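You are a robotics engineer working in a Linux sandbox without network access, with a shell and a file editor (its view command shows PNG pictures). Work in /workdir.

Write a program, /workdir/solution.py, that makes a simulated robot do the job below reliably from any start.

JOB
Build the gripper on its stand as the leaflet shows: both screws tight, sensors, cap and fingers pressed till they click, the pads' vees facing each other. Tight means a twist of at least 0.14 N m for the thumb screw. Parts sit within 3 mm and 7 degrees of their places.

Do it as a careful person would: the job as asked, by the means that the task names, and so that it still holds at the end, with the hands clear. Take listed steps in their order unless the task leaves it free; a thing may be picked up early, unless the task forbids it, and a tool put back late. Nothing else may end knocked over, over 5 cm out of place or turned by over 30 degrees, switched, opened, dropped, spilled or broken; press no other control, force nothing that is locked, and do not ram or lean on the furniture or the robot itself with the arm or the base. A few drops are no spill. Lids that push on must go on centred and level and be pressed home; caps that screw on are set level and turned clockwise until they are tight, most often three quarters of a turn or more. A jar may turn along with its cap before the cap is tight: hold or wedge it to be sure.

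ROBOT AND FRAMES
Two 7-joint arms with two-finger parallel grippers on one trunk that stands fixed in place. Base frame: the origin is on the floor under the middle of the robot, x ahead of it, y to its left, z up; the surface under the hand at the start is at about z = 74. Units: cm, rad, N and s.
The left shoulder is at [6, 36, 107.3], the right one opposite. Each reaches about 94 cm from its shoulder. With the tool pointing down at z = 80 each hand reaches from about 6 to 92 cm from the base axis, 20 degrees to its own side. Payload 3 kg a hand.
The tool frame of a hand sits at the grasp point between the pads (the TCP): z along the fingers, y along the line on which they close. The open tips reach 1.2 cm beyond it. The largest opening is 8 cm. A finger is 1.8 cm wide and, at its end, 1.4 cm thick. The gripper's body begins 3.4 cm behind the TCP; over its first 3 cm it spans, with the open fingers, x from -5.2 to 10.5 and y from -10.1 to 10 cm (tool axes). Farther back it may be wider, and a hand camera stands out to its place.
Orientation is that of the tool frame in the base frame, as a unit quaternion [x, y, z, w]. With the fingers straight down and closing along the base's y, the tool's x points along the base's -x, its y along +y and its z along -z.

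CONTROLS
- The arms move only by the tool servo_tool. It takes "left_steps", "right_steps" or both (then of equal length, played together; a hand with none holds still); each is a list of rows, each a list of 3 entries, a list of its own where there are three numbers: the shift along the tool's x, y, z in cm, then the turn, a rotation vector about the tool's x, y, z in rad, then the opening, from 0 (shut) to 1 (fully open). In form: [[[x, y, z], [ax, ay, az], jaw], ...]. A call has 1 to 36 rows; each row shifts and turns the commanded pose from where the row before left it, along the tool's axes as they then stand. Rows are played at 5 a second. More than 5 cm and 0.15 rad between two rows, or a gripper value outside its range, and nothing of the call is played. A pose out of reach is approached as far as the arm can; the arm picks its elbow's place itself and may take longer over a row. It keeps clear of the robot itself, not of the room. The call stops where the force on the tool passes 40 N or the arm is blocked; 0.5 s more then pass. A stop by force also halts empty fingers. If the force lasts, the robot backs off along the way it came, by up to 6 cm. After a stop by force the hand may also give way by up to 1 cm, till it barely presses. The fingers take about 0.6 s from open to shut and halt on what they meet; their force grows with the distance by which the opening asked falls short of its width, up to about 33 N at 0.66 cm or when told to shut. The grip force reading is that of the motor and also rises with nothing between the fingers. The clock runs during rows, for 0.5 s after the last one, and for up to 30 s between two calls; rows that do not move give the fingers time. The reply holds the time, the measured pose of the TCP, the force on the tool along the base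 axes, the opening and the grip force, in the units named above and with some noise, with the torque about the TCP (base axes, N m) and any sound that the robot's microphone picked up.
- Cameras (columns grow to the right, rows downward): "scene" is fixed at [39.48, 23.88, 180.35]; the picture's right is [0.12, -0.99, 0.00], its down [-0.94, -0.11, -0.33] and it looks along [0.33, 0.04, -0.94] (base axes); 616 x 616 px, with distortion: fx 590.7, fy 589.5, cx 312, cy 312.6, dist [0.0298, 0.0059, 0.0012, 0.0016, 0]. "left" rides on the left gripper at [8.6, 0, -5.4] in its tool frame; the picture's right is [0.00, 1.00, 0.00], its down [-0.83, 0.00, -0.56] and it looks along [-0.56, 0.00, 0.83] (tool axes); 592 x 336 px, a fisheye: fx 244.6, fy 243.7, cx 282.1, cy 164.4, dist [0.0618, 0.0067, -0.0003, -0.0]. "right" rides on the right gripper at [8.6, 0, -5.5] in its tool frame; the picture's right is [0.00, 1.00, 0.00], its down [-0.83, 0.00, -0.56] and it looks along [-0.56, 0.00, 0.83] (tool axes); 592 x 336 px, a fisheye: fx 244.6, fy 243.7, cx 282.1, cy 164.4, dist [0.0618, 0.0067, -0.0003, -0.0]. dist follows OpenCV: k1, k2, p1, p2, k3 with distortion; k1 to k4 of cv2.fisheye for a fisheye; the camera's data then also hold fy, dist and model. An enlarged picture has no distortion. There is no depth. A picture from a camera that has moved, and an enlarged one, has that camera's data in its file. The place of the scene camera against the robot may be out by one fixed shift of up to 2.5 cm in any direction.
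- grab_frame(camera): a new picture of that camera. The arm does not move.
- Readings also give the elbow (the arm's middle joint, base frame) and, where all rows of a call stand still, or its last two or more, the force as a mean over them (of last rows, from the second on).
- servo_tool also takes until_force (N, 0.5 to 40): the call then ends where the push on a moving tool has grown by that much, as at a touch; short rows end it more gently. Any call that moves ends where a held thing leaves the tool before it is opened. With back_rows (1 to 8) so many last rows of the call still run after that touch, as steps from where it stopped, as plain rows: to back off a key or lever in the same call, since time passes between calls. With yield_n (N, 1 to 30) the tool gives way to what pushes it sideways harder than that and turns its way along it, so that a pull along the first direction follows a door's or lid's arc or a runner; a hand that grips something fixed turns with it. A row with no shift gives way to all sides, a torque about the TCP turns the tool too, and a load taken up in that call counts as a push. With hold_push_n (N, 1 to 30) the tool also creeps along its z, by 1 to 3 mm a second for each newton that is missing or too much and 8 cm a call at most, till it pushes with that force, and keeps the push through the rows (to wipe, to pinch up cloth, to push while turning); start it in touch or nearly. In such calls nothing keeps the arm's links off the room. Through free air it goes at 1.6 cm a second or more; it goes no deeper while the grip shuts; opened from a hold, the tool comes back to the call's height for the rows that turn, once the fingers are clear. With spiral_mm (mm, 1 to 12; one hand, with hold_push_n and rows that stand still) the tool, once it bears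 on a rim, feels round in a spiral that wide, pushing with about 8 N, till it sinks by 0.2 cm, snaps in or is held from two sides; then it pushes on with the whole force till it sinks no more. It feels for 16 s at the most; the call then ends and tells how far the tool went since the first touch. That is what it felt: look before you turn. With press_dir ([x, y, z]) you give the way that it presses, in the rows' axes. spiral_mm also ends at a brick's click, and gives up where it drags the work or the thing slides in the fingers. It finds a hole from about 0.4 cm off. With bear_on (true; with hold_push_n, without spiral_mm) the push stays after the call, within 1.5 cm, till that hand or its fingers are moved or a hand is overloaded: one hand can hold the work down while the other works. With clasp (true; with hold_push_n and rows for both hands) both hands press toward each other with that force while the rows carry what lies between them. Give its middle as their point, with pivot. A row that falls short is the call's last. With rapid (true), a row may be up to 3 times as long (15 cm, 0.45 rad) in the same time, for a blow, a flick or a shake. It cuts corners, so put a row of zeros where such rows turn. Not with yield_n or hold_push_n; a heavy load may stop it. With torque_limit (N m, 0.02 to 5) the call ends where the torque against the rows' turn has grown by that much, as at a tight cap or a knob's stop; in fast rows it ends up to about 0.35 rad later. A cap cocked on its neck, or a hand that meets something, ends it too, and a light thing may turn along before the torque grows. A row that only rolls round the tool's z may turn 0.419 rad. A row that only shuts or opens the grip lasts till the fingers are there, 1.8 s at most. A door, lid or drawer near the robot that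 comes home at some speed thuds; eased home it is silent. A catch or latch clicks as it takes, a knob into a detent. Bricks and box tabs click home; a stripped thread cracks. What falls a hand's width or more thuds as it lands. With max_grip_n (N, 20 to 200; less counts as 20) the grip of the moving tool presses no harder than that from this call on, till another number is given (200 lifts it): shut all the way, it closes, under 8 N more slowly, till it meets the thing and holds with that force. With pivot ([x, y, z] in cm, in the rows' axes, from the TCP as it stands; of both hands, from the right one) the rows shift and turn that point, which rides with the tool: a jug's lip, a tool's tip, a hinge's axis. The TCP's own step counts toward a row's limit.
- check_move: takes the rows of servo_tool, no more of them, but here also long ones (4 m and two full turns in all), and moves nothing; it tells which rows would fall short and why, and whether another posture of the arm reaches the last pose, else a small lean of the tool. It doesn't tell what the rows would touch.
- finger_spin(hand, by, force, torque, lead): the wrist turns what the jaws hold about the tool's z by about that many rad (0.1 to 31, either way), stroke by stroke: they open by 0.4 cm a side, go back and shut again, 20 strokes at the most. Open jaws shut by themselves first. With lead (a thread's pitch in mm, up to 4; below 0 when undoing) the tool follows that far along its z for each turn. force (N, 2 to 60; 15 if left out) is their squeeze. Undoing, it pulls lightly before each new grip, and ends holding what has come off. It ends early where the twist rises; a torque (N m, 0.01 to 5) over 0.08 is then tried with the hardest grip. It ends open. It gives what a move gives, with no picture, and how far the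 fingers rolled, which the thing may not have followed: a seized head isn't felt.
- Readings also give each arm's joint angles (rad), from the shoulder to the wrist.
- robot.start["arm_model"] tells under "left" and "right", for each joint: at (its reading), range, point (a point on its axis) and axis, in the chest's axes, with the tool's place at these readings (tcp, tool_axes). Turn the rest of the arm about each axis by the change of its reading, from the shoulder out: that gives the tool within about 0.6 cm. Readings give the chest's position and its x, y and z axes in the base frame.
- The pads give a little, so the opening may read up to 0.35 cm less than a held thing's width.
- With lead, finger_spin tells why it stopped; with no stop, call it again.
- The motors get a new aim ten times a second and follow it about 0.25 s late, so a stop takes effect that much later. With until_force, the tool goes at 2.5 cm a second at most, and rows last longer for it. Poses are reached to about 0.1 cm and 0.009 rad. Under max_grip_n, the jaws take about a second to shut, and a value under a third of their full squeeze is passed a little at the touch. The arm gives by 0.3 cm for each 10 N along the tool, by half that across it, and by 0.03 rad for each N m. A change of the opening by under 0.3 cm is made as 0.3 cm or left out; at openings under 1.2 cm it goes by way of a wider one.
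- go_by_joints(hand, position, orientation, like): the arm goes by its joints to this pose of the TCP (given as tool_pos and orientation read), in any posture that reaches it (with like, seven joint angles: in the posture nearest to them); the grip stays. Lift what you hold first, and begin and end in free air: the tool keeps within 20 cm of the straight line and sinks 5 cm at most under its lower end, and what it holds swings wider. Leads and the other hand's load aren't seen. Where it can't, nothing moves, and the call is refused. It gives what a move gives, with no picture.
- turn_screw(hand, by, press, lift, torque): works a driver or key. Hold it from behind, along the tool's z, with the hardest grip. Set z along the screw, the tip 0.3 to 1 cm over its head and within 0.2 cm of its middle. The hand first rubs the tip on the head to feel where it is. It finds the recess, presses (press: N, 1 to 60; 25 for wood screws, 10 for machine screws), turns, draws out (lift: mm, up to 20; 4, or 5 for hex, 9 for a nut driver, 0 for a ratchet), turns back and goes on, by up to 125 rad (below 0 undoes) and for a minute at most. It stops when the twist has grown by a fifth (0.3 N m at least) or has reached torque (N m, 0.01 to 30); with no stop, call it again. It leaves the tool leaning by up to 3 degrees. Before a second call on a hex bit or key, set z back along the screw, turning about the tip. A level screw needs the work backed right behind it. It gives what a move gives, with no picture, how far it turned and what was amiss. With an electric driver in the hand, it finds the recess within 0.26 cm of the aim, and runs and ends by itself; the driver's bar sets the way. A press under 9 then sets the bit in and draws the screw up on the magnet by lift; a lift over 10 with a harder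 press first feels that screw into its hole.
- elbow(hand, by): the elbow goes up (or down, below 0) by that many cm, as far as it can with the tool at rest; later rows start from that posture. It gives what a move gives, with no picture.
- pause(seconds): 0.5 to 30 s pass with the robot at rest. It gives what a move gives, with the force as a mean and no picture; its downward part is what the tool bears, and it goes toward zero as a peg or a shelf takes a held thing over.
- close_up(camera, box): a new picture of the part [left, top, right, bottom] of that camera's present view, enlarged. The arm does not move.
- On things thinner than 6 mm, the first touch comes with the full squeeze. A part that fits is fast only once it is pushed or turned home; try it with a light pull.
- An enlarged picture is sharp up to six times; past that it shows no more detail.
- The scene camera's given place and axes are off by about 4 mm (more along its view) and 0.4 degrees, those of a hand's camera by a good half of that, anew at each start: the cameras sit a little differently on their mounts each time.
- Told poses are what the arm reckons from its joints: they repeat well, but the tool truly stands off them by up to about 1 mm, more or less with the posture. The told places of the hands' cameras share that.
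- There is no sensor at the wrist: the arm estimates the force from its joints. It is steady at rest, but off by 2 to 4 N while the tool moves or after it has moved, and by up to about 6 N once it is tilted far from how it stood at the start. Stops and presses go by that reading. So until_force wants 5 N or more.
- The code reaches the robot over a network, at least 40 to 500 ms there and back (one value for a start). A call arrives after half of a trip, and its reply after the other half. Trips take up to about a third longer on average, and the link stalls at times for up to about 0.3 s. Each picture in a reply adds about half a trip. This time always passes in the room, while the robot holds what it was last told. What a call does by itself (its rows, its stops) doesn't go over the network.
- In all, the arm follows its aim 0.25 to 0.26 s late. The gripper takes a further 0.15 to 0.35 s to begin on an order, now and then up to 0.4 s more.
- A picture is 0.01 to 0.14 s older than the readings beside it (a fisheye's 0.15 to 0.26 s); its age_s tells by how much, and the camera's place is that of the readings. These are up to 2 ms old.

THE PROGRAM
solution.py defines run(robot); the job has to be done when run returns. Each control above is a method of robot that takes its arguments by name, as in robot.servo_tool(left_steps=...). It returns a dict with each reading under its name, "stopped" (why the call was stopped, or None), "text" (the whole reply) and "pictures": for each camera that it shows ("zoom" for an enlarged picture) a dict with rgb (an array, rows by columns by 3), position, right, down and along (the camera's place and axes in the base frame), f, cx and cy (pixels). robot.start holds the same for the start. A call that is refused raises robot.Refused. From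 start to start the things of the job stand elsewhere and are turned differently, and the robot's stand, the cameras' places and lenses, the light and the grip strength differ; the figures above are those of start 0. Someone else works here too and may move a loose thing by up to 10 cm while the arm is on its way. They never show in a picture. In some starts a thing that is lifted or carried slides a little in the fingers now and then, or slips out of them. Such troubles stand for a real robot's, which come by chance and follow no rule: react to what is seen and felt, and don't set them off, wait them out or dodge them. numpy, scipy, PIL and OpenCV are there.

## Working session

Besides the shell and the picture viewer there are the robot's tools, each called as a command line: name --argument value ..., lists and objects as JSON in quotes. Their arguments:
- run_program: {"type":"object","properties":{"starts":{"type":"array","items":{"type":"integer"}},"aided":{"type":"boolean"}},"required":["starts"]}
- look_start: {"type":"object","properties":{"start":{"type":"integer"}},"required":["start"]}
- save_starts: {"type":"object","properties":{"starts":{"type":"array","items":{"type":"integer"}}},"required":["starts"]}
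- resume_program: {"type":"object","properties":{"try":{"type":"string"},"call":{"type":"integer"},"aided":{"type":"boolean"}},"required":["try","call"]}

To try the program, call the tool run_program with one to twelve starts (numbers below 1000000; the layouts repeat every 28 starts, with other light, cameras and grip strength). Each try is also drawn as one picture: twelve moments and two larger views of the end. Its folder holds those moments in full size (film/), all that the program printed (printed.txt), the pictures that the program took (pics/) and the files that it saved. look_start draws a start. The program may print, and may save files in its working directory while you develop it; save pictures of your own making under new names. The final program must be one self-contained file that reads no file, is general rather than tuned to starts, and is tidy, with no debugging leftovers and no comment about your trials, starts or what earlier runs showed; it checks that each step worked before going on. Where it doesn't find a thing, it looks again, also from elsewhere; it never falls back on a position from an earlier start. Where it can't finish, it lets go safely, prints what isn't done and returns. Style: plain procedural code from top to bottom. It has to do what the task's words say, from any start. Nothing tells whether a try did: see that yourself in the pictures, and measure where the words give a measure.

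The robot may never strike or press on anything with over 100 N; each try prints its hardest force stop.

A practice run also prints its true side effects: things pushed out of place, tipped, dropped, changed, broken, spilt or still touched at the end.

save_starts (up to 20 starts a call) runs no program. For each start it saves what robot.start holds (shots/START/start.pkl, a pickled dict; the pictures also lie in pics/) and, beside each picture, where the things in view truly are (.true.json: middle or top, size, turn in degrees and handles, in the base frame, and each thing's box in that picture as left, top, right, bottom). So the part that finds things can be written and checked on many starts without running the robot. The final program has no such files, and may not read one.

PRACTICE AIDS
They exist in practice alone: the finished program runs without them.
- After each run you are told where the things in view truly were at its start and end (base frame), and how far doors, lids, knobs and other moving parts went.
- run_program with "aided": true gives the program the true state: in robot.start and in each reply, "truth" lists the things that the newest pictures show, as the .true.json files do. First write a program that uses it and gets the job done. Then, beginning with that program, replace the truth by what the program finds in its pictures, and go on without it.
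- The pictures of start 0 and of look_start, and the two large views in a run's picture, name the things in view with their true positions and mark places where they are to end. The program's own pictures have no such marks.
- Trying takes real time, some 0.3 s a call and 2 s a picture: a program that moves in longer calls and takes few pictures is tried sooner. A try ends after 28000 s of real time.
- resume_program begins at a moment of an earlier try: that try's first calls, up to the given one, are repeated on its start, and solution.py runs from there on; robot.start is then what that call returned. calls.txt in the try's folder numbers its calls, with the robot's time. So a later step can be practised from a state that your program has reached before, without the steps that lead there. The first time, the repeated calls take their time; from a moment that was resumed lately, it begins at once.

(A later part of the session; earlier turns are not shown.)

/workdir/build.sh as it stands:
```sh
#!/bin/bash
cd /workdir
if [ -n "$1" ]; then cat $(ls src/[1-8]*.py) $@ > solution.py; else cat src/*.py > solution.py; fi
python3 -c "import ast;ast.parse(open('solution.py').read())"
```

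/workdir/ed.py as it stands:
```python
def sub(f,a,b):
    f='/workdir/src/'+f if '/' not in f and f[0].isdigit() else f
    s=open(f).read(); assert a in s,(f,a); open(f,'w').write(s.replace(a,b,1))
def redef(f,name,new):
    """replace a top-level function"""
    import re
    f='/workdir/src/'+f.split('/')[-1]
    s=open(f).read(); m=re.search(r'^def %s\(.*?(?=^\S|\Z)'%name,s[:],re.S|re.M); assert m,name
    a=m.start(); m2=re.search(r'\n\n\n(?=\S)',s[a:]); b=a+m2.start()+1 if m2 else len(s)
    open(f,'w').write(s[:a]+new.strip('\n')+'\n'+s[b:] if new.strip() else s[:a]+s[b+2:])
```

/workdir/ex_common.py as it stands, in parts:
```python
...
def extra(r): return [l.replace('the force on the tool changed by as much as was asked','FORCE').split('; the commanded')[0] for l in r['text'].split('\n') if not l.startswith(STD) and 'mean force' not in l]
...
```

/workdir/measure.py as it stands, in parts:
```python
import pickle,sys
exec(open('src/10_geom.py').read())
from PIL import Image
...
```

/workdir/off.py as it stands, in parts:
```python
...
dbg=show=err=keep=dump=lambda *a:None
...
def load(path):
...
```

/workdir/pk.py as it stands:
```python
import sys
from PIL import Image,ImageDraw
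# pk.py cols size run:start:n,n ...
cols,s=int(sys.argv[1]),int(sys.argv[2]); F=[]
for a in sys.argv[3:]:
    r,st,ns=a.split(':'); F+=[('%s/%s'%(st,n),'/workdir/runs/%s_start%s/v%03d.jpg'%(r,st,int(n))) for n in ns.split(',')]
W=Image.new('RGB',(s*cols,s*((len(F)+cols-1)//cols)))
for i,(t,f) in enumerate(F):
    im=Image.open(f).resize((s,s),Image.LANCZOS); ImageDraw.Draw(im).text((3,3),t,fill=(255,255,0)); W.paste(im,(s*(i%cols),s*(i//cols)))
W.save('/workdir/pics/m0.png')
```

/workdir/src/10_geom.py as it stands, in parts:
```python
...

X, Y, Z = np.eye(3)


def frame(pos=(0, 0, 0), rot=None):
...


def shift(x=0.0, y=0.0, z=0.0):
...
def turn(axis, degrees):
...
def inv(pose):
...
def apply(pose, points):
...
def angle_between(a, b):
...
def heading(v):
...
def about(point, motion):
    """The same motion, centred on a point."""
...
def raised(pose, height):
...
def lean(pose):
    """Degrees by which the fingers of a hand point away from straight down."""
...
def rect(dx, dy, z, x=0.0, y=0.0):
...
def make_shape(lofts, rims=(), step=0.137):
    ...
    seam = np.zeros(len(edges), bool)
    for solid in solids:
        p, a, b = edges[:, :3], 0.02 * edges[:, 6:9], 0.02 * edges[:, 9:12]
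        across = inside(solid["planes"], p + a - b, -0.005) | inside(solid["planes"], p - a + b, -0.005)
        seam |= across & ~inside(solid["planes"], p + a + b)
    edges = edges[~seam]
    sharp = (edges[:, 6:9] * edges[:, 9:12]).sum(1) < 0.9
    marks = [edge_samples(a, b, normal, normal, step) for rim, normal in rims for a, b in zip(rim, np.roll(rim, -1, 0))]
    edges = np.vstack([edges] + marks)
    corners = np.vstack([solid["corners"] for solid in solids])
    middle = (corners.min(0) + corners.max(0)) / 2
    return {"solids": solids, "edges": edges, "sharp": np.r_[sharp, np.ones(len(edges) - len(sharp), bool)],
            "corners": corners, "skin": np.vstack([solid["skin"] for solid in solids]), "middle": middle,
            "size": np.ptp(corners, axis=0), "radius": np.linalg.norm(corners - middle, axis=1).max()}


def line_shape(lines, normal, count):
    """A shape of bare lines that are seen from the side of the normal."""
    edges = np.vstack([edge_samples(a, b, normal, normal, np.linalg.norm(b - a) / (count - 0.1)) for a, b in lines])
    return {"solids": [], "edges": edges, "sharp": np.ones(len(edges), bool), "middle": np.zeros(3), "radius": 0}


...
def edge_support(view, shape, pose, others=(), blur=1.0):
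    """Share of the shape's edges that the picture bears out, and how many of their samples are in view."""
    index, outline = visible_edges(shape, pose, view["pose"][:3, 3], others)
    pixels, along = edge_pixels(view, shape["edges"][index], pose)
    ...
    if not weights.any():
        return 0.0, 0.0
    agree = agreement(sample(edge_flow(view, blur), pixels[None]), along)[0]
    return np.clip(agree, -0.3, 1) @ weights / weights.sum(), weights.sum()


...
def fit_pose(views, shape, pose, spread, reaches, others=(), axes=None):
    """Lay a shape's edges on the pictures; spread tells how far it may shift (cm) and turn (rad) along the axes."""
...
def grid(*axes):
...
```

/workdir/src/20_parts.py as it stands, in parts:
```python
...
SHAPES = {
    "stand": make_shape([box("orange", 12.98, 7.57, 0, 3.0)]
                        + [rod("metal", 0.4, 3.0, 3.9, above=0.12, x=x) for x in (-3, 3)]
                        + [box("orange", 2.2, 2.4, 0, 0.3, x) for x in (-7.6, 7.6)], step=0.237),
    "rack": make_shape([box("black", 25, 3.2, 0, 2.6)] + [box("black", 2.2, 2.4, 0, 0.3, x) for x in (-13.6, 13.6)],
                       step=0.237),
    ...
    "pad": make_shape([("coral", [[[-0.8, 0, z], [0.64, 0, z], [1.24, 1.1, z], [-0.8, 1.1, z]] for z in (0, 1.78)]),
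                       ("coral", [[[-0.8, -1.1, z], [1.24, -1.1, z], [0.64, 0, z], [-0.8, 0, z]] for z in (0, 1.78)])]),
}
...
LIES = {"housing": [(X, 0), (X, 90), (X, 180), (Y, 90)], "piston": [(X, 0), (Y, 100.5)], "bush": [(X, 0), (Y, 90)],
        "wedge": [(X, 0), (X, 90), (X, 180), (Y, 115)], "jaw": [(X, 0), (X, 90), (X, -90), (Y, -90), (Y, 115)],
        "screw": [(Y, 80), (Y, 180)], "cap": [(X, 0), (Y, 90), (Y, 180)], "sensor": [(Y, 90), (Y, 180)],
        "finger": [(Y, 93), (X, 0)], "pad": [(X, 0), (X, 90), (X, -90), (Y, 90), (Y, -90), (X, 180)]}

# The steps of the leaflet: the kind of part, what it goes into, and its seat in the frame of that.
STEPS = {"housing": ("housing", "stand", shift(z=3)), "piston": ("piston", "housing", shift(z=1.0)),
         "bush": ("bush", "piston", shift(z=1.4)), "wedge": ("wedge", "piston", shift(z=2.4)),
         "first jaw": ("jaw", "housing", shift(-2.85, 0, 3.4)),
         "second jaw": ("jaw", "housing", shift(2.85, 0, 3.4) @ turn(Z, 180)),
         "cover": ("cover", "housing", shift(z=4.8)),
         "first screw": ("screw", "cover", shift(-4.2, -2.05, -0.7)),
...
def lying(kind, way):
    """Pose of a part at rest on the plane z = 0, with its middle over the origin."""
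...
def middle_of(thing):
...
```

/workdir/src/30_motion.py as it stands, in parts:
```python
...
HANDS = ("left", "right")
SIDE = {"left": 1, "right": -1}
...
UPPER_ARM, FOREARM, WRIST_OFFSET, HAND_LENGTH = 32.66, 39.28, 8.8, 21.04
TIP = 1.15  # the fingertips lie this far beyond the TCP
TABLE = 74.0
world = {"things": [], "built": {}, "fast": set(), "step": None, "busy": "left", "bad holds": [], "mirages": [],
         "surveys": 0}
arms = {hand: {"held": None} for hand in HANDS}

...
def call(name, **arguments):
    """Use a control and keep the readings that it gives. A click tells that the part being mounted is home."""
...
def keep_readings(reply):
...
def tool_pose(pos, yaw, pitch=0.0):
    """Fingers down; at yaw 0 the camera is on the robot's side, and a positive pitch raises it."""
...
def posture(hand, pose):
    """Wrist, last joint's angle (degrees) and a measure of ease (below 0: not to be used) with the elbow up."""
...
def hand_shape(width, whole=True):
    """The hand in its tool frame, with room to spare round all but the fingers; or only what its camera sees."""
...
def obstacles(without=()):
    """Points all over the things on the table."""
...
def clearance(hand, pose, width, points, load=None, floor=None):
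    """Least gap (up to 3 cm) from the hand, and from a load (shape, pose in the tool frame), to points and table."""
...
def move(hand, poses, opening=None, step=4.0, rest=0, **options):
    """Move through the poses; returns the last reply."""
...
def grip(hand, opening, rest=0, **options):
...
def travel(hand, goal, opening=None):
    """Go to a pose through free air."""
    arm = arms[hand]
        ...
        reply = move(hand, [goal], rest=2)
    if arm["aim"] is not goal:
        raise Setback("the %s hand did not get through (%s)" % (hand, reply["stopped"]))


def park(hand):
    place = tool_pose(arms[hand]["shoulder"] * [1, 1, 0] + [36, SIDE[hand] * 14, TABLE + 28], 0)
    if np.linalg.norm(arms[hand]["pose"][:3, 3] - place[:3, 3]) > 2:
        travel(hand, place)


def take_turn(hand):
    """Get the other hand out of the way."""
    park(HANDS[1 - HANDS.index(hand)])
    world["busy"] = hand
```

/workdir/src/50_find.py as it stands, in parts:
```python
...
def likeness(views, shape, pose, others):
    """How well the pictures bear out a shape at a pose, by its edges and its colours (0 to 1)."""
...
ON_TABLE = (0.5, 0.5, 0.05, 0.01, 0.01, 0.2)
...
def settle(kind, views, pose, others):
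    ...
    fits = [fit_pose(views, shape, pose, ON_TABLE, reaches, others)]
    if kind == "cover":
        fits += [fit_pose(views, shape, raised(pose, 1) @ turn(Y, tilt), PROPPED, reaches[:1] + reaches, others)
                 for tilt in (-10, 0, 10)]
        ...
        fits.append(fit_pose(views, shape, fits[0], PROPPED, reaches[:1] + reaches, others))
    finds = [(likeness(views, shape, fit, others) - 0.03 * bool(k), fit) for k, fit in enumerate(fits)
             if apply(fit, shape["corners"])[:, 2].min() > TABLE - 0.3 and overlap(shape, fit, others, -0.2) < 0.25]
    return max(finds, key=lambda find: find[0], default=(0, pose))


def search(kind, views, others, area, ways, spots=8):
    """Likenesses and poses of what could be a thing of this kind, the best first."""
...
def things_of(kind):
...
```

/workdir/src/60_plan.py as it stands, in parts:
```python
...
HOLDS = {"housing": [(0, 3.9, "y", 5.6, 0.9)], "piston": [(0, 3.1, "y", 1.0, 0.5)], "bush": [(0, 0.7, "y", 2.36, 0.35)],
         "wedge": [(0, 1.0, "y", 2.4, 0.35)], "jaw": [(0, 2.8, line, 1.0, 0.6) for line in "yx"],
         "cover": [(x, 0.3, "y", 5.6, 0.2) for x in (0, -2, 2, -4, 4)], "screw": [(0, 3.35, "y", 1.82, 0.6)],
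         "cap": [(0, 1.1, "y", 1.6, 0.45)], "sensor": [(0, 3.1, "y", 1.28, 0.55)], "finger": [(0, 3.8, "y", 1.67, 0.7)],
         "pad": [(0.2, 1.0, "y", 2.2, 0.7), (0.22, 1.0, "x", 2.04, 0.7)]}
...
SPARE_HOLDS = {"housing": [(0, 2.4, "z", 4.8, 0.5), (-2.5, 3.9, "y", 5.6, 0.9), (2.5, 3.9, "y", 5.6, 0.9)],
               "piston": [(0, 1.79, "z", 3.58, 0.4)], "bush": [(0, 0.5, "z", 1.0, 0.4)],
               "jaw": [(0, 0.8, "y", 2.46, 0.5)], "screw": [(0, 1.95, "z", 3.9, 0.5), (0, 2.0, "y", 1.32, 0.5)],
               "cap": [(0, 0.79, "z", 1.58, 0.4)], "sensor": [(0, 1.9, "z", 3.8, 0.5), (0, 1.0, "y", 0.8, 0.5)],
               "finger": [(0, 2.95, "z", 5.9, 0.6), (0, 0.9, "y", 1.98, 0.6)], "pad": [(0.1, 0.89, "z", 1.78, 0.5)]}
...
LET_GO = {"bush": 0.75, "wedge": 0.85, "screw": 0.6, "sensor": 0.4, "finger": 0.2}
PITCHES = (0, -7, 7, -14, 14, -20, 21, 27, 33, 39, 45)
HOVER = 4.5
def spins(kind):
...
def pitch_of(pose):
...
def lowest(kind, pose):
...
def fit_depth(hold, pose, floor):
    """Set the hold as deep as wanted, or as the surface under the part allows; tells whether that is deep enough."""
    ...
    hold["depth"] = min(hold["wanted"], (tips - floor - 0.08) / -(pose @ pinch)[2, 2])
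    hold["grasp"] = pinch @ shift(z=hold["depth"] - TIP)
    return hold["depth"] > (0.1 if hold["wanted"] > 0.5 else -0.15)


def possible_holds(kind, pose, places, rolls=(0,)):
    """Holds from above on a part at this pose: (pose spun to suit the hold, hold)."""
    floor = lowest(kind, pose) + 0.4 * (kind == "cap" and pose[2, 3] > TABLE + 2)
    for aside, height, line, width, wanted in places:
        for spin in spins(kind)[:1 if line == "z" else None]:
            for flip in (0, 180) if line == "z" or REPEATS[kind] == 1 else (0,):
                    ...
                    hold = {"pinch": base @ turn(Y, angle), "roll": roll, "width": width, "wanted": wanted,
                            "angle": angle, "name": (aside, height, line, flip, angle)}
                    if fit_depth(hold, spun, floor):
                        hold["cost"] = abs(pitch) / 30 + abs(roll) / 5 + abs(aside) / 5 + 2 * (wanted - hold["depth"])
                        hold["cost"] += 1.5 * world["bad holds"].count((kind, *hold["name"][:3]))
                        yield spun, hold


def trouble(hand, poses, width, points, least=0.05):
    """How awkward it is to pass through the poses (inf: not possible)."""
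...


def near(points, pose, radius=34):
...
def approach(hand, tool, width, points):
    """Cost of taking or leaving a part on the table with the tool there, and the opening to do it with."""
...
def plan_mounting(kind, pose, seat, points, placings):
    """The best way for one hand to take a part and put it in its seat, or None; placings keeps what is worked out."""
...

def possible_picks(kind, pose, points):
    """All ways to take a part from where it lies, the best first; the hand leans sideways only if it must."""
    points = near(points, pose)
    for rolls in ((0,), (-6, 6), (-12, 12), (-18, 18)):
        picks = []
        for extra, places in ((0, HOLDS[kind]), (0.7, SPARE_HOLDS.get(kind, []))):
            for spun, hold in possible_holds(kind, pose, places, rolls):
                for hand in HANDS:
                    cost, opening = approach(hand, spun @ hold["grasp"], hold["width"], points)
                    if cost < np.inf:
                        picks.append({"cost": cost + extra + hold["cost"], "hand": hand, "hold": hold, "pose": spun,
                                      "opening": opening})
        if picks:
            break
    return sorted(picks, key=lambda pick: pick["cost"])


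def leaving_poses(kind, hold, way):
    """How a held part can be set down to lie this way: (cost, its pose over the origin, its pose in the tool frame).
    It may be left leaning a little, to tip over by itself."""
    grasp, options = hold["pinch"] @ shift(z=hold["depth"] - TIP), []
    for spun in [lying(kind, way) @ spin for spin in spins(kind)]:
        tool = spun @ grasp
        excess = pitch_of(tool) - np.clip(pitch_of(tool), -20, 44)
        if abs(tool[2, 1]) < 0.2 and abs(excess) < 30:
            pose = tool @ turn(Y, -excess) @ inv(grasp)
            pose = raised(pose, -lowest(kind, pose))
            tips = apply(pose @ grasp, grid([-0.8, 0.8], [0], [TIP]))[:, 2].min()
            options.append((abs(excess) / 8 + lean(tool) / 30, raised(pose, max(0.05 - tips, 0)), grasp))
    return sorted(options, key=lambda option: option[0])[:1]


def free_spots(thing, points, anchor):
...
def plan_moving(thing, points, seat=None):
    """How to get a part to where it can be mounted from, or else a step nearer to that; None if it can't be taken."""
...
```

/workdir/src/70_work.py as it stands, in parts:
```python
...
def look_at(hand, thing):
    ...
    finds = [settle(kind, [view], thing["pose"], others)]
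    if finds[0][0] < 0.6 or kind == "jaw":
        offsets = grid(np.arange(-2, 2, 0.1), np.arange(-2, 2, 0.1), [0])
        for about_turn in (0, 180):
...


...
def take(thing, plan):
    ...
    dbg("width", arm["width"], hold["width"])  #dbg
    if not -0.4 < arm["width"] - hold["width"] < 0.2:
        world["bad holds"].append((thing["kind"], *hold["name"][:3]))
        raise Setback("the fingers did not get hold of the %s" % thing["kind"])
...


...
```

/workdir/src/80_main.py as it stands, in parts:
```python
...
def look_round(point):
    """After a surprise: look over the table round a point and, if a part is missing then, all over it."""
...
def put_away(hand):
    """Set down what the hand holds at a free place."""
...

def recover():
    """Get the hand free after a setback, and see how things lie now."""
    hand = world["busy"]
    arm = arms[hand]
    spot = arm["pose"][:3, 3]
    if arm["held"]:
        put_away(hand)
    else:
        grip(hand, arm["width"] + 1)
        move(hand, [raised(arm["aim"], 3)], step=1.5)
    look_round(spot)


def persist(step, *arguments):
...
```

resume_program --try "023_start5" --call 257 --aided true

```text
start 5: the program ran to its end; ended at 870 s after 3 calls; force stops 0; side effects: none; picture: runs/024_start5/film.png
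truly, at the start (base frame, cm): gripper housing middle [71.2, 34.8, 76.4], turned 0.0 degrees; steel piston middle [77.4, 9.2, 75.8], turned 147.0 degrees; brass bush middle [56.8, 18.6, 74.5], turned 93.0 degrees; red wedge middle [57.6, 36.5, 74.6], turned -93.0 degrees; base jaw middle [73.2, 1.6, 75.6], turned 46.0 degrees; orange vee pad middle [60.5, -18.6, 74.9], turned 79.0 degrees; base jaw middle [84.1, -6.3, 75.6], turned 156.0 degrees; orange vee pad middle [82.9, 5.9, 74.9], turned -54.0 degrees; cover plate middle [79.4, 47.4, 74.2], turned -53.0 degrees; blue finger middle [82.0, 26.5, 74.9], turned -110.0 degrees; blue finger middle [61.9, 19.3, 74.9], turned -98.0 degrees; thumb screw middle [82.7, 12.7, 74.8], turned -84.0 degrees; yellow sensor middle [58.5, 6.2, 74.6], turned 100.0 degrees; thumb screw middle [54.4, -13.0, 74.7], turned -150.0 degrees; yellow sensor middle [72.9, -30.3, 74.6], turned -84.0 degrees; grease cap middle [66.7, -21.0, 77.0], turned -90.0 degrees
truly, at the end (base frame, cm): gripper housing middle [72.0, 15.0, 79.4], turned 90.0 degrees; steel piston middle [71.9, 15.0, 79.8], turned 53.0 degrees; brass bush middle [71.9, 15.0, 79.9], turned -86.0 degrees; red wedge middle [72.0, 15.0, 81.0], turned 90.0 degrees; base jaw middle [71.9, 12.0, 82.0], turned -90.0 degrees; orange vee pad middle [60.5, -18.6, 74.9], turned 79.0 degrees; base jaw middle [72.0, 18.0, 82.0], turned 90.0 degrees; orange vee pad middle [74.9, -10.2, 74.9], turned -90.0 degrees; cover plate middle [72.0, 15.1, 82.0], turned -91.0 degrees; blue finger middle [82.0, 26.5, 74.9], turned -110.0 degrees; blue finger middle [61.9, 19.3, 74.9], turned -98.0 degrees; thumb screw middle [74.0, 10.8, 83.0], turned 77.0 degrees; yellow sensor middle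 [69.9, 10.9, 82.3], turned -88.0 degrees; thumb screw middle [69.9, 19.2, 83.0], turned 26.0 degrees; yellow sensor middle [72.9, -30.3, 74.6], turned -84.0 degrees; grease cap middle [72.0, 15.0, 82.7], turned -119.0 degrees
[[-0.    1.    0.   69.94]
 [ 0.35 -0.    0.94 10.05]
 [ 0.94  0.   -0.35 88.19]
 [ 0.    0.    0.    1.  ]] [ 162.38  -80.5  -112.82   86.8    10.31   22.98   82.1 ] (array([ 62.66,  -7.83, 100.34]), np.float64(54.732647355695406), np.float64(2.5485055130639296)) [38.49, -38.3, 109.3]
[68.67  7.32 88.82] [ 0.    0.92 -0.4 ] [50.27  2.53]
[64.86 -0.87 90.7 ] [ 0.    0.84 -0.55] [39.05  2.57]
[61.05 -9.06 92.58] [ 0.    0.73 -0.68] [29.96  2.34]
[ 57.24 -17.25  94.47] [ 0.    0.61 -0.79] [22.18  2.22]
[ 53.43 -25.43  96.35] [ 0.    0.48 -0.88] [14.67  2.24]
[ 49.62 -33.62  98.23] [ 0.    0.32 -0.95] [5.68 2.4 ]
[ 45.81 -41.81 100.12] [ 0.    0.16 -0.99] [-6.28  2.01]
[ 42. -50. 102.] [ 0.  0. -1.] [-21.25   1.74]
23 every row is in reach
[]
[[ -1.    -0.     0.    42.24]
 [  0.     1.     0.01 -50.15]
 [ -0.     0.01  -1.   101.67]
 [  0.     0.     0.     1.  ]] [ 44.4  -50.31 -61.71 148.28 -45.89  69.21  14.61]
[] [[ -1.    -0.     0.    41.98]
 [ -0.     1.     0.   -50.  ]
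 [ -0.     0.    -1.   101.95]
 [  0.     0.     0.     1.  ]] [-12.61 -24.92  -8.59 152.12  -4.53  52.71 -17.82]
```

```bash
cd /workdir; python3 - <<'E'
import sys; sys.path.insert(0,'/workdir')
from ed import *
redef('10_geom.py','inv','')
sub('src/10_geom.py','X, Y, Z = np.eye(3)\n','X, Y, Z = np.eye(3)\ninv = np.linalg.inv\n')
E
cat > t.py <<'E'
from off import *
load('runs/023_start6/state_029_survey.pkl')
t=min(things_of('screw'),key=lambda t:middle_of(t)[0]); print(middle_of(t),heading(t['pose'][:3,2]), middle_of(things_of('rack')[0]))
pts=near(obstacles([t]),t['pose'])
R=[]
for rolls in ((0,),(-6,6),(-12,12),(-18,18)):
  for spun,hold in possible_holds('screw',t['pose'],HOLDS['screw']+SPARE_HOLDS['screw'],rolls):
    for hand in HANDS:
        tool=spun@hold['grasp']; e=posture(hand,tool)[2]
        if e>0:
            gaps=[(round(clearance(hand,tool,hold['width']+.7,apply(o['pose'],o['shape']['skin']),floor=TABLE-1),1),o['kind']) for o in world['things'] if o is not t]
            R.append((min(gaps),hand,hold['name'],hold['roll'],round(e,2),approach(hand,tool,hold['width'],pts)))
for r in sorted(R)[::-1][:8]: print(r)
print(len(possible_picks('screw',t['pose'],pts)))
E
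python3 t.py | head -40; python3 pk.py 3 500 023:6:2,3 023:5:22
```

```text
[ 69.79 -12.84  74.8 ] 70.17623661757537 [ 66.71 -20.84  75.31]
((np.float64(0.1), 'rack'), 'right', (0, 1.95, 'z', 0, -63), np.float64(18.0), np.float64(0.73), (inf, 4.6))
((np.float64(-0.0), 'rack'), 'right', (0, 1.95, 'z', 180, 70), np.float64(-18.0), np.float64(1.91), (inf, 4.6))
((np.float64(-0.0), 'rack'), 'right', (0, 1.95, 'z', 0, -69), np.float64(18.0), np.float64(1.74), (inf, 4.6))
((np.float64(-0.1), 'rack'), 'right', (0, 1.95, 'z', 0, -57), np.float64(12.0), np.float64(0.38), (inf, 4.6))
((np.float64(-0.1), 'rack'), 'right', (0, 1.95, 'z', 0, -57), np.float64(6.0), np.float64(0.91), (inf, 4.6))
((np.float64(-0.2), 'rack'), 'right', (0, 3.35, 'y', 0, -59), np.float64(-12.0), np.float64(0.96), (inf, 2.52))
((np.float64(-0.2), 'rack'), 'right', (0, 1.95, 'z', 180, 76), np.float64(-18.0), np.float64(2.88), (inf, 4.6))
((np.float64(-0.2), 'rack'), 'right', (0, 1.95, 'z', 0, -63), np.float64(12.0), np.float64(1.42), (inf, 4.6))
0
```

View /workdir/runs/023_start6/film.png

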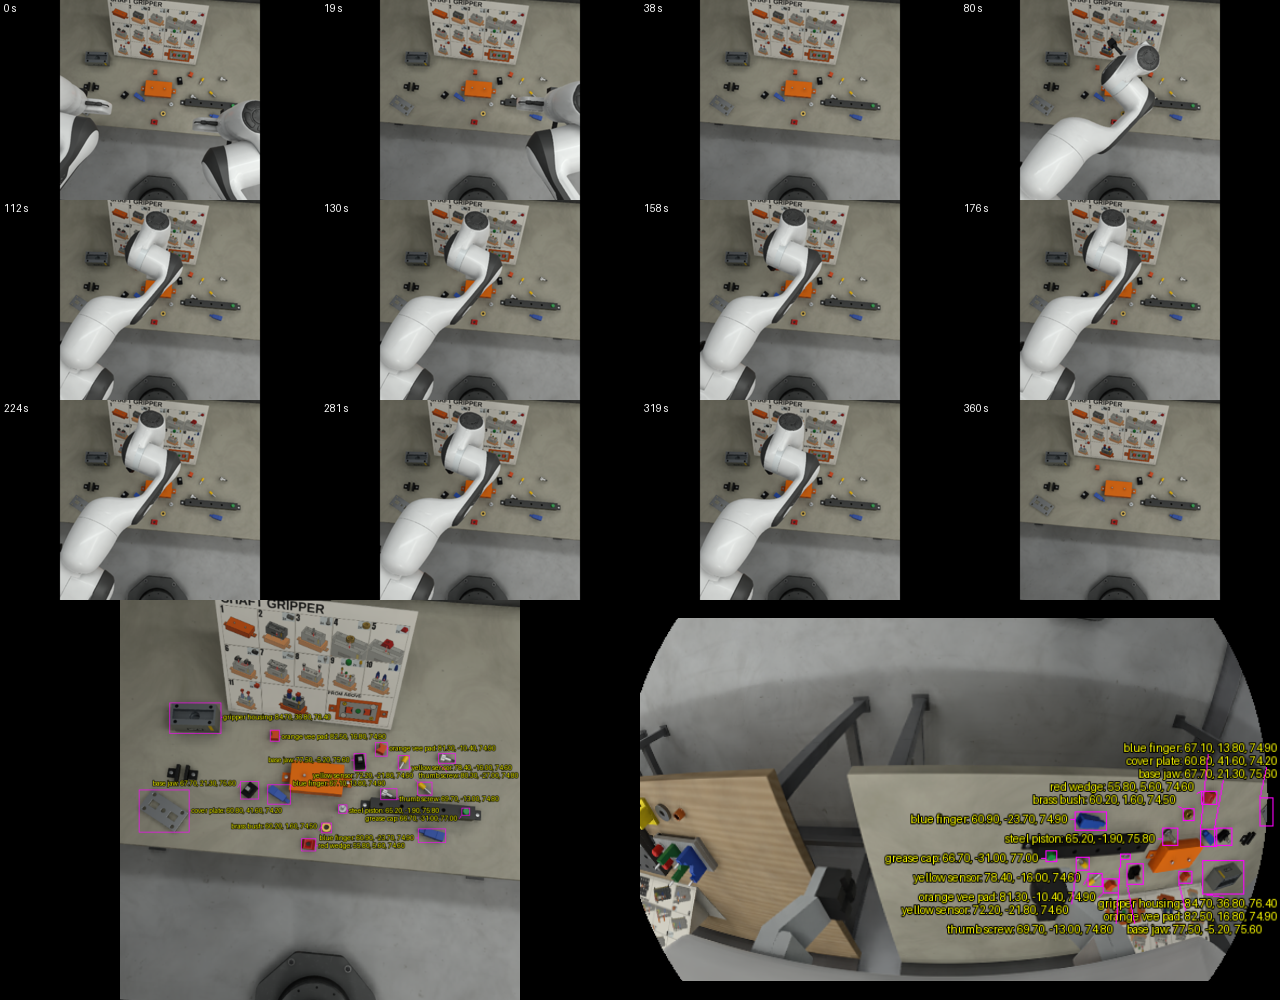

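```bash
cd /workdir; python3 - <<'E'
import sys; sys.path.insert(0,'/workdir')
from ed import *
G='src/10_geom.py'
sub(G,'''    edges = np.vstack([edges] + marks)
''','''    drawn = np.arange(len(edges) + sum(map(len, marks))) >= len(edges)
    edges = np.vstack([edges] + marks)
''')
sub(G,'''"sharp": np.r_[sharp, np.ones(len(edges) - len(sharp), bool)],
            "corners": corners, "skin"''','''"sharp": np.r_[sharp, drawn[drawn]], "drawn": drawn,
            "corners": corners, "skin"''')
sub(G,'''    return {"solids": [], "edges": edges, "sharp": np.ones(len(edges), bool), "middle": np.zeros(3), "radius": 0}''',
'''    return {"solids": [], "edges": edges, "sharp": np.ones(len(edges), bool), "drawn": np.zeros(len(edges), bool),
            "middle": np.zeros(3), "radius": 0}''')
sub(G,'''    """Share of the shape's edges that the picture bears out, and how many of their samples are in view."""''',
'''    """Share of the shape's edges that the picture bears out (its holes count extra), and how many are in view."""''')
sub(G,'''    return np.clip(agree, -0.3, 1) @ weights / weights.sum(), weights.sum()''',
'''    return np.clip(agree, -0.3, 1) * (1 + 0.5 * shape["drawn"][index]) @ weights / weights.sum(), weights.sum()''')
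T='src/20_parts.py'
sub(T,'''[0.64, 0, z], [-0.8, 0, z]] for z in (0, 1.78)])]),''','''[0.64, 0, z], [-0.8, 0, z]] for z in (0, 1.78)])],
                      [(rect(0.98, 0.98, 0), -Z)]),''')
sub(T,'''# The steps of the leaflet''','''# Parts that look much the same when turned over about this axis.
TWINS = {"jaw": Z, "pad": X}
# The steps of the leaflet''')
F='src/50_find.py'
sub(F,'''    if kind == "cover":
        fits +=''','''    if kind in TWINS:
        twin = fits[0] @ about(shape["middle"], turn(TWINS[kind], 180))
        fits = sorted(fits + [fit_pose(views, shape, twin, ON_TABLE, reaches, others)], key=lambda fit: -fit[2, 2])
    if kind == "cover":
        fits +=''')
sub(F,'''    finds = [(likeness(views, shape, fit, others) - 0.03 * bool(k), fit) for k, fit in enumerate(fits)
''','''    finds = [(likeness(views, shape, fit, others) - 0.03 * (abs(fit[2, 2] - fits[0][2, 2]) > 1e-3), fit) for fit in fits
''')
W='src/70_work.py'
sub(W,'''    if finds[0][0] < 0.6 or kind == "jaw":
''','''    if finds[0][0] < 0.6:
''')
P='src/60_plan.py'
sub(P,'''def trouble(''','''def rough_holds(kind, pose):
    """Pinches from any side, in which the part may turn as the fingers shut."""
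    shape = SHAPES[kind]
    for yaw, pitch, aside in grid(range(0, 360, 12), PITCHES, (0, -0.5, 0.5)):
        pinch = inv(pose) @ tool_pose(apply(pose, shape["middle"]), yaw, pitch) @ shift(x=aside)
        span = apply(inv(pinch), shape["corners"])[:, 1]
        hold = {"pinch": pinch @ shift(y=(span.min() + span.max()) / 2), "roll": 0, "width": np.ptp(span), "wanted": 0.6,
                "name": (aside, yaw, "rough")}
        if hold["width"] < 7 and fit_depth(hold, pose, lowest(kind, pose)):
            hold["cost"] = 2 + abs(pitch) / 30 + abs(aside) + hold["width"] / 4
            yield pose, hold


def trouble(''')
sub(P,'''                        hold["cost"] += 1.5 * world["bad holds"].count((kind, *hold["name"][:3]))
''','')
sub(P,'''    hold["grasp"] = pinch @ shift(z=hold["depth"] - TIP)
''','''    hold["grasp"] = pinch @ shift(z=hold["depth"] - TIP)
    hold["cost"] += 2 * (hold["wanted"] - hold["depth"]) + 1.5 * world["bad holds"].count(hold["name"][:4])
''')
sub(P,'''                            "angle": angle, "name": (aside, height, line, flip, angle)}
                    if fit_depth(hold, spun, floor):
                        hold["cost"] = abs(pitch) / 30 + abs(roll) / 5 + abs(aside) / 5 + 2 * (wanted - hold["depth"])
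''','''                            "angle": angle, "name": (kind, aside, height, line, flip, angle),
                            "cost": abs(pitch) / 30 + abs(roll) / 5 + abs(aside) / 5 + 0.7 * (place not in HOLDS[kind])}
                    if fit_depth(hold, spun, floor):
''')
sub(P,'''    for aside, height, line, width, wanted in places:
''','''    for place in places:
        aside, height, line, width, wanted = place
''')
sub(P,'''                "name": (aside, yaw, "rough")}
        if hold["width"] < 7 and fit_depth(hold, pose, lowest(kind, pose)):
            hold["cost"] = 2 + abs(pitch) / 30 + abs(aside) + hold["width"] / 4
''','''                "name": (kind, aside, yaw, "rough"), "cost": 2 + abs(pitch) / 30 + abs(aside) + np.ptp(span) / 4}
        if hold["width"] < 7 and fit_depth(hold, pose, lowest(kind, pose)):
''')
redef(P,'possible_picks','''def possible_picks(kind, pose, points):
    """Ways to take a part from where it lies, the best first; a sideways lean or a rough pinch only if it must be."""
    points, places, picks = near(points, pose), HOLDS[kind] + SPARE_HOLDS.get(kind, []), []
    for holds in [possible_holds(kind, pose, places, rolls) for rolls in ((0,), (-6, 6), (-12, 12))] + [
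            rough_holds(kind, pose)]:
        for spun, hold in holds:
            for hand in HANDS:
                cost, opening = approach(hand, spun @ hold["grasp"], hold["width"], points)
                if cost < np.inf:
                    picks.append({"cost": cost + hold["cost"], "hand": hand, "hold": hold, "pose": spun, "opening": opening})
        if picks and min(pick["cost"] for pick in picks) < 5:
            break
    return sorted(picks, key=lambda pick: pick["cost"])
''')
redef(P,'leaving_poses','''def leaving_poses(kind, hold, way):
    """How a held part can be set down to lie this way: (cost, its pose over the origin, its pose in the tool frame).
    It may be left leaning a little, to tip over by itself."""
    grasp, options = hold["pinch"] @ shift(z=hold["depth"] - TIP), []
    for tool in [lying(kind, way) @ spin @ grasp for spin in spins(kind)]:
        for excess in np.sign(pitch_of(tool)) * np.arange(0, 26, 5) if abs(tool[2, 1]) < 0.2 else []:
            pose = tool @ turn(Y, -excess) @ inv(grasp)
            pose = raised(pose, -lowest(kind, pose))
            corners = apply(pose @ grasp, hand_shape(1.0)["corners"])[:, 2]
            if corners[48:].min() > 0.2 and lean(pose @ grasp) < 65:
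                tips = apply(pose @ grasp, grid([-0.8, 0.8], [0], [TIP]))[:, 2].min()
                options.append((abs(excess) / 8 + lean(tool) / 30, raised(pose, max(0.05 - tips, 0)), grasp))
                break
    return sorted(options, key=lambda option: option[0])[:1]
''')
sub(W,'''    if not -0.4 < arm["width"] - hold["width"] < 0.2:
        world["bad holds"].append((thing["kind"], *hold["name"][:3]))''','''    if not (0.5 if "rough" in hold["name"] else hold["width"] - 0.4) < arm["width"] < hold["width"] + 0.2:
        world["bad holds"].append(hold["name"][:4])''')
M='src/30_motion.py'
sub(M,'''    if arm["aim"] is not goal:
        raise''','''    if arm["aim"] is not goal:
        arm["tangled"] = not reply["stopped"]
        raise''')
redef(M,'park','''def park(hand):
    """Bring the hand to its side, and a tangled arm into a plain posture by its joints."""
    arm = arms[hand]
    place = tool_pose(arm["shoulder"] * [1, 1, 0] + [38, SIDE[hand] * 14, TABLE + 28], 0)
    if np.linalg.norm(arm["pose"][:3, 3] - place[:3, 3]) > 2:
        try:
            travel(hand, place)
        except Setback:
            move(hand, [raised(arm["aim"], max(TABLE + 26 - arm["aim"][2, 3], 1))], step=1, until_force=10)
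            if arm["pose"][2, 3] < TABLE + 20:
                raise
            arm["tangled"] = True
    if tangled(hand):
        dbg("untangle", hand, np.degrees(arm["joints"]).round())  #dbg
        call("go_by_joints", hand=hand, position=place[:3, 3].tolist(), like=PLAIN_POSTURE,
             orientation=Rotation.from_matrix(place[:3, :3]).as_quat().tolist())
        arm.update(aim=arm["pose"], tangled=False)
''')
sub(M,'''def park(''','''def tangled(hand):
    return arms[hand]["tangled"] or np.abs(arms[hand]["joints"][[0, 2]]).max() > 1.6


def park(''')
sub(M,'''    park(HANDS[1 - HANDS.index(hand)])
''','''    park(HANDS[1 - HANDS.index(hand)])
    if tangled(hand):
        park(hand)
''')
sub(M,'arms = {hand: {"held": None} for hand in HANDS}','arms = {hand: {"held": None, "tangled": False} for hand in HANDS}')
sub(M,'TIP = 1.15','PLAIN_POSTURE = [-0.2, -0.3, -0.1, 2.6, 0.0, 0.9, -0.3]\nTIP = 1.15')
Q='src/80_main.py'
redef(Q,'recover','''def recover():
    """Get the hand free after a setback, and see how things lie now."""
    hand = world["busy"]
    arm = arms[hand]
    spot = arm["pose"][:3, 3]
    if not arm["held"]:
        grip(hand, arm["width"] + 1)
    move(hand, [raised(arm["aim"], np.clip(TABLE + 24 - spot[2], 0.5, 3))], step=0.5, until_force=12)
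    if arm["held"]:
        take_turn(hand)
        put_away(hand)
    look_round(spot)
''')
E
cat > conv.py <<'E'
from off import *
# convergence of planning for toppled parts
rng=np.random.default_rng(int(sys.argv[1]))
for step,prev in [('piston','housing'),('bush','piston'),('wedge','bush'),('first jaw','wedge'),('first screw','cover'),('cap','second_screw'),('first sensor','cap'),('first finger','second_sensor'),('first pad','second_finger')]:
    kind,host,seat=STEPS[step]
    for way in LIES[kind]:
        f=glob.glob('runs/023_start%d/state_*_%s.pkl'%(rng.choice([0,1,3,4,8]),prev))[0]; load(f)
        for t in world['things']: t['pose']=frame(t['pose'][:3,3],Rotation.from_matrix(t['pose'][:3,:3]).as_matrix())
        t=[t for t in things_of(kind) if t['loose']][0]; pts=obstacles([t])
        while True:
            p=np.r_[rng.uniform(57,84),things_of('stand')[0]['pose'][1,3]+rng.uniform(-35,35),TABLE]
            if np.linalg.norm(pts[:,:2]-p[:2],axis=1).min()>t['shape']['radius']+0.3: break
        t['pose']=frame(p)@turn(Z,rng.uniform(0,360))@lying(kind,way); goal=world['built'][host]['pose']@seat
        line='%s %s %s %s:'%(kind,'XYZ'[np.argmax(way[0])],way[1],p[:2].round()); t0=time.time()
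        for k in range(5):
            if plan_mounting(kind,t['pose'],goal,pts,{}): line+=' OK'; break
            pl=plan_moving(t,pts,goal)
            if not pl: line+=' NONE'; break
            t['pose']=pl['rest']; line+=' %s%s>%d'%(pl['hand'][0],pl['hold']['name'][3],round(angle_between(t['pose'][:3,2],Z)))
        print(line,'%.0fs'%(time.time()-t0))
E
export OMP_NUM_THREADS=1 OPENBLAS_NUM_THREADS=1; python3 conv.py 1 > /tmp/a 2>&1 & python3 conv.py 2 > /tmp/b 2>&1; wait; paste /tmp/a /tmp/b | expand -t 64
```

```text
piston X 0 [ 83. -15.]: OK 0s                                   piston X 0 [65. 32.]: OK 0s
piston Y 100.5 [79.  4.]: rz>101 ly>101 ry>0 OK 4s              piston Y 100.5 [73. 31.]: ly>0 OK 2s
bush X 0 [65. 22.]: ry>0 OK 8s                                  bush X 0 [64. 21.]: OK 1s
bush Y 90 [64. 43.]: ly>0 OK 5s                                 bush Y 90 [61. 20.]: rz>90 ly>0 OK 3s
wedge X 0 [83. 42.]: OK 0s                                      wedge X 0 [62. -1.]: OK 0s
wedge X 90 [61. 43.]: lrough>0 OK 3s                            wedge X 90 [81. 29.]: lrough>90 rrough>0 OK 9s
wedge X 180 [74. 34.]: ly>115 ly>115 ly>115 ly>115 ly>115 1s    wedge X 180 [70. 24.]: ly>115 ly>115 ly>115 ly>115 ly>115 1s
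wedge Y 115 [59. 35.]: ly>115 ry>115 ry>115 ry>115 ry>115 1s    wedge Y 115 [ 60. -11.]: ly>115 ly>115 ly>115 ly>115 ly>115 1s
jaw X 0 [64. 39.]: OK 0s                                        jaw X 0 [73. 35.]: OK 0s
jaw X 90 [71. 28.]: lx>90 OK 0s                                 jaw X 90 [81. 28.]: lx>90 OK 0s
jaw X -90 [75. 30.]: lx>0 OK 0s                                 jaw X -90 [81. 33.]: lx>0 OK 1s
jaw Y -90 [ 79. -12.]: ry>0 OK 0s                               jaw Y -90 [62. 17.]: ly>0 OK 1s
jaw Y 115 [57. 25.]: ry>115 ly>115 ly>115 ly>115 ly>115 1s      jaw Y 115 [79. -3.]: ry>115 ly>115 ly>115 ly>115 ly>115 1s
screw Y 80 [80. -5.]: ry>80 OK 1s                               screw Y 80 [82. 45.]: OK 0s
screw Y 180 [79. 53.]: ly>180 ry>180 ry>180 ry>180 ry>180 27s   screw Y 180 [57. 48.]: ly>180 ry>180 ry>180 ry>180 ry>180 26s
cap X 0 [70. 48.]: OK 0s                                        cap X 0 [59. 49.]: OK 0s
cap Y 90 [58. 22.]: ry>90 ly>90 ry>0 OK 5s                      cap Y 90 [58.  7.]: ry>0 OK 3s
cap Y 180 [79. 37.]: ly>90 ly>90 ry>0 OK 7s                     cap Y 180 [61. -5.]: ly>90 ry>0 OK 4s
sensor Y 90 [79. -8.]: rz>90 OK 1s                              sensor Y 90 [82. 52.]: ly>90 OK 1s
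sensor Y 180 [66. 29.]: ly>90 OK 3s                             sensor Y 180 [63. 20.]: ry>90 OK 4s
finger Y 93 [57. -7.]: OK 0s                                    finger Y 93 [62. 17.]: OK 0s
finger X 0 [60. 24.]: OK 0s                                     finger X 0 [81. 51.]: OK 0s
pad X 0 [80. 34.]: OK 0s                                        pad X 0 [83. 23.]: lrough>0 OK 4s
pad X 90 [66. 23.]: rx>90 OK 1s                                 pad X 90 [64. 34.]: lz>90 OK 0s
pad X -90 [59.  3.]: rx>0 OK 1s                                 pad X -90 [79. 33.]: lx>90 rx>0 OK 1s
pad Y 90 [ 76. -16.]: OK 0s                                     pad Y 90 [78.  3.]: rrough>90 OK 4s
pad Y -90 [73. 49.]: ly>0 OK 1s                                 pad Y -90 [ 83. -17.]: rz>90 lx>0 OK 1s
pad X 180 [62. -5.]: lx>90 rx>0 OK 1s                           pad X 180 [72. 35.]: ly>90 rz>90 rx>0 OK 1s
```

```bash
cd /workdir; python3 - <<'E'
import sys; sys.path.insert(0,'/workdir')
from ed import *
P='src/60_plan.py'
sub(P,'np.arange(0, 26, 5)','np.arange(0, TIPPING.get(kind, 25) + 1, 5)')
sub(P,'PITCHES = ','''# By how many degrees a part may lean when it is let go on the table.
TIPPING = {"screw": 50, "sensor": 45, "wedge": 40, "jaw": 40, "bush": 40}
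PITCHES = ''')
E
cat > st.py <<'E'
import sys,glob,re,collections
import numpy as np
C=collections.defaultdict(list); H=collections.defaultdict(list); S=[]
num=lambda s:[float(x) for x in s.split()]
for f in sorted(glob.glob('/workdir/runs/%s_*/log.txt'%sys.argv[1])):
    st=f.split('start')[1].split('/')[0]; kind=''
    for l in open(f):
        w=l.split()
        if '>>' in l and 'moving' not in l: kind=w[2]
        if w[1]=='confirm': C[w[2]].append((float(w[3]),st+'/'+w[0].split(':')[1]))
        m=re.search(r'in hand \[(.*?)\] ray (\S+) (\S+) \((.*?)\) TRUE \(\[(.*?)\] (\d+)',l)
        if m:
            a,b=np.array(num(m[1])),np.array(num(m[5]))
            if max(abs(a).max(),abs(b).max())>float(sys.argv[2]) or abs(float(m[3]))>4: print('hand',kind,st+'/'+w[0].split(':')[1],'fit',a[[0,2]],m[3],'true',b[[0,2]],m[6],m[4])
        if w[1] in('spin','stroke','press'): S.append(st+' '+l.strip().split(' ',1)[1].replace("'",'').replace('fingers rolled: ','').replace('strokes: ','s'))
for k,v in C.items(): v.sort(); print(k,len(v),'median',v[len(v)//2][0],v[:4])
if len(sys.argv)>3: print('\n'.join(s for s in S if sys.argv[3] in s))
E
python3 st.py 023 0.22; grep -h "spin\|stroke" runs/023_start[0135]/log.txt | cut -d' ' -f2- | sed "s/'//g; s/fingers rolled: //; s/strokes: /s/" | paste - - - - | cut -c1-200
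```

```text
hand screw 0/30 fit [-0.26  0.08] .13 true [ 0.08 -0.  ] 1 .92 .91
hand jaw 3/17 fit [-0.04  0.68] -1.76 true [0.04 0.81] 2 .27 .74
hand screw 3/30 fit [-0.25  0.03] -2.19 true [0.14 0.02] 1 .64 .41
hand screw 3/35 fit [-0.04  0.08] .82 true [ 0.23 -0.06] 1 .92 .92
hand finger 3/50 fit [-0.42  0.1 ] .46 true [-0.21  0.15] 1 .64 .63
hand housing 5/5 fit [ 0.01 -0.02] .25 true [-0.07  0.23] 0 .84 .84
hand screw 5/30 fit [-0.23  0.1 ] -.93 true [ 0.07 -0.07] 1 .90 .90
hand pad 8/53 fit [ 0.2  -0.01] 1.13 true [0.3  0.03] 0 .77 .74
housing 7 median 0.83 [(0.77, '5/6'), (0.8, '0/3'), (0.82, '7/4'), (0.83, '3/3')]
piston 6 median 0.81 [(0.79, '1/6'), (0.8, '4/6'), (0.8, '8/9'), (0.81, '0/6')]
bush 6 median 0.79 [(0.72, '0/9'), (0.74, '5/13'), (0.79, '1/9'), (0.79, '8/12')]
wedge 6 median 0.87 [(0.85, '8/15'), (0.86, '5/16'), (0.87, '0/13'), (0.87, '1/13')]
jaw 12 median 0.74 [(0.66, '0/16'), (0.7, '1/22'), (0.7, '5/25'), (0.7, '8/18')]
cover 6 median 0.89 [(0.87, '0/23'), (0.89, '3/24'), (0.89, '5/28'), (0.89, '8/24')]
screw 24 median 0.62 [(0.54, '5/31'), (0.56, '0/31'), (0.56, '1/28'), (0.57, '0/32')]
cap 6 median 0.8 [(0.74, '5/40'), (0.77, '8/35'), (0.8, '0/35'), (0.8, '3/40')]
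sensor 10 median 0.86 [(0.84, '4/36'), (0.85, '0/42'), (0.85, '1/40'), (0.85, '3/43')]
finger 10 median 0.83 [(0.73, '0/48'), (0.79, '0/45'), (0.79, '8/48'), (0.8, '4/47')]
pad 9 median 0.0 [(0.0, '4/53'), (0.0, '4/54'), (0.0, '4/55'), (0.0, '8/58')]
spin [-.07 -.16 -.2 ] [18.5, s7]	spin [-.06 -.08 -.54] [14.661, s7, stopped: TIGHT]	stroke -.04 32.80 -69.33	stroke -.04 []
spin [-.05 .01 -.36] [18.85, s7]	spin [-.01 .01 -.5 ] [13.963, s7, stopped: TIGHT]	stroke -.06 33.40 -39.42	stroke .18 []
spin [-.16 .03 -.37] [18.5, s7]	spin [-.13 -.03 -.58] [14.416, s7, stopped: TIGHT]	stroke .00 44.30 -49.27	stroke .05 []
spin [-.07 -.02 -.27] [18.675, s7]	spin [-.05 -.02 -.52] [14.643, s7, stopped: TIGHT]	stroke .03 43.50 -65.60	stroke .03 []
spin [-.21 .05 -.55] [18.5, s7]	spin [-.16 -.05 -.92] [14.678, s7, stopped: TIGHT]	stroke .06 41.10 -68.93	stroke .27 []
spin [-.13 .07 -.63] [18.85, s7]	spin [-.11 .07 -.91] [13.963, s7, stopped: TIGHT]	stroke .30 40.60 -43.49	stroke .37 []
spin [-.12 -.08 -.13] [18.675, s7]	spin [-.09 -.07 -.18] [14.661, s7, stopped: TIGHT]	stroke -.10 34.00 -65.37	stroke .03 []
spin [-.12 -.02 -.05] [18.675, s7]	spin [-.12 -.03 -.01] [14.085, s7, stopped: TIGHT]	stroke .06 34.10 -48.41	stroke .13 []
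```

```bash
cd /workdir; grep -n -m2 "spin" runs/023_start0/log.txt | cut -c1-60; cat > ex.py <<'E'


def run(robot):
    world['robot']=robot; keep_readings(robot.start)
    for h,a in arms.items(): a.update(shoulder=np.array([6,36*SIDE[h],107.3]),aim=a['pose'],opening=a['width'])
    hand='right' if arms['right']['pose'][2,3]<arms['left']['pose'][2,3] else 'left'
    arm=arms[hand]
    def yaw():
        T=[t for t in call('grab_frame',camera=hand)['truth'] if 'screw' in t['name'] and t['centre'][2]>80]
        return [(t['centre'][2],t['yaw']) for t in T]
    def T(r): return r[hand+'_wrist_torque'][2]
    def row(a,g,n=1,**o): return call('servo_tool',**{hand+'_steps':[[[0,0,0],[0,0,a],g]]*n},**o)
    print(hand,yaw())
    for k in range(2):
        r=call('finger_spin',hand=hand,by=20,force=40,torque=0.17,lead=1.25); print(extra(r),yaw())
        if r['stopped']: break
    for lim,g in ((0.1,0.36),(0.14,0.36),(0.14,0),(0.17,0),(0.2,0),(0.25,0),(0.3,0),(0.14,0),(0.17,0),(0.2,0)):
        j=arm['joints'][6]
        row(-0.1,0.36,4); r0=row(0,g,5); j0=arm['joints'][6]
        r=row(0.04,g,10,torque_limit=lim); print(lim,g,T(r0),T(r),'rolled %.2f'%abs(arm['joints'][6]-j0),bool(r['stopped']),yaw())
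        row(0,0.36,4)
E
./build.sh ex_common.py ex.py
```

```text
103:166:27 spin [-.07 -.16 -.2 ] ['fingers rolled: 18.5', 's
104:167:27 spin [-.06 -.08 -.54] ['fingers rolled: 14.661', 
```

resume_program --try "023_start0" --call 166 --aided true

```text
start 0: the program ran to its end; ended at 596 s after 53 calls; force stops 0; side effects: none; picture: runs/025_start0/film.png
truly, at the start (base frame, cm): gripper housing middle [81.6, 56.0, 76.4], turned -125.0 degrees; steel piston middle [78.2, 12.5, 75.8], turned 32.0 degrees; brass bush middle [71.6, 36.9, 74.5], turned -73.0 degrees; red wedge middle [81.0, 19.4, 74.6], turned 98.0 degrees; base jaw middle [74.3, 6.9, 75.6], turned -61.0 degrees; orange vee pad middle [59.2, -7.1, 74.9], turned 48.0 degrees; base jaw middle [81.9, -2.9, 75.6], turned 73.0 degrees; orange vee pad middle [55.9, -13.7, 74.9], turned -59.0 degrees; cover plate middle [65.5, 51.6, 74.2], turned -71.0 degrees; blue finger middle [60.1, 13.1, 74.9], turned -140.0 degrees; blue finger middle [73.3, -14.1, 74.9], turned -70.0 degrees; thumb screw middle [80.4, 38.2, 74.7], turned 122.0 degrees; yellow sensor middle [57.5, 27.2, 74.6], turned 30.0 degrees; thumb screw middle [64.5, 18.2, 74.8], turned -64.0 degrees; yellow sensor middle [80.4, 6.8, 74.6], turned 68.0 degrees; grease cap middle [66.7, -11.0, 77.0], turned -90.0 degrees
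truly, at the end (base frame, cm): gripper housing middle [72.0, 25.0, 79.4], turned 89.0 degrees; red wedge middle [72.0, 25.0, 81.0], turned 89.0 degrees; base jaw middle [72.0, 22.1, 82.0], turned -91.0 degrees; orange vee pad middle [59.2, -7.1, 74.9], turned 48.0 degrees; base jaw middle [72.1, 27.9, 82.0], turned 89.0 degrees; orange vee pad middle [55.9, -13.7, 74.9], turned -59.0 degrees; cover plate middle [72.0, 25.0, 82.0], turned 89.0 degrees; blue finger middle [60.1, 13.1, 74.9], turned -140.0 degrees; blue finger middle [73.3, -14.1, 74.9], turned -70.0 degrees; thumb screw middle [80.4, 38.2, 74.7], turned 122.0 degrees; yellow sensor middle [57.5, 27.2, 74.6], turned 30.0 degrees; thumb screw middle [74.0, 20.7, 83.0], turned 77.0 degrees; yellow sensor middle [80.4, 6.8, 74.6], turned 68.0 degrees; grease cap middle [66.7, -11.0, 77.0], turned -90.0 degrees; leaflet middle [99.9, 24.3, 87.3], turned -102.0 degrees
left [(83.3, -169.0)]
['fingers rolled: 14.661', 'strokes: 7', 'stopped: the twist at the wrist rose to the torque asked for'] [(83.0, 78.0)]
0.1 0.36 0.02 0.02 rolled 0.32 True [(83.0, 78.0)]
0.14 0.36 -0.11 -0.05 rolled 0.02 True [(83.0, 78.0)]
0.14 0 0.01 -0.04 rolled 0.04 True [(83.0, 78.0)]
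0.17 0 -0.14 0.03 rolled 0.02 True [(83.0, 78.0)]
0.2 0 -0.17 -0.1 rolled 0.05 True [(83.0, 78.0)]
0.25 0 0.08 -0.11 rolled 0.02 True [(83.0, 78.0)]
0.3 0 -0.07 0.12 rolled 0.28 True [(83.0, 77.0)]
0.14 0 0.04 -0.08 rolled 0.06 True [(83.0, 77.0)]
0.17 0 -0.01 -0.18 rolled 0.03 True [(83.0, 77.0)]
0.2 0 0.11 0.06 rolled 0.09 True [(83.0, 77.0)]
```

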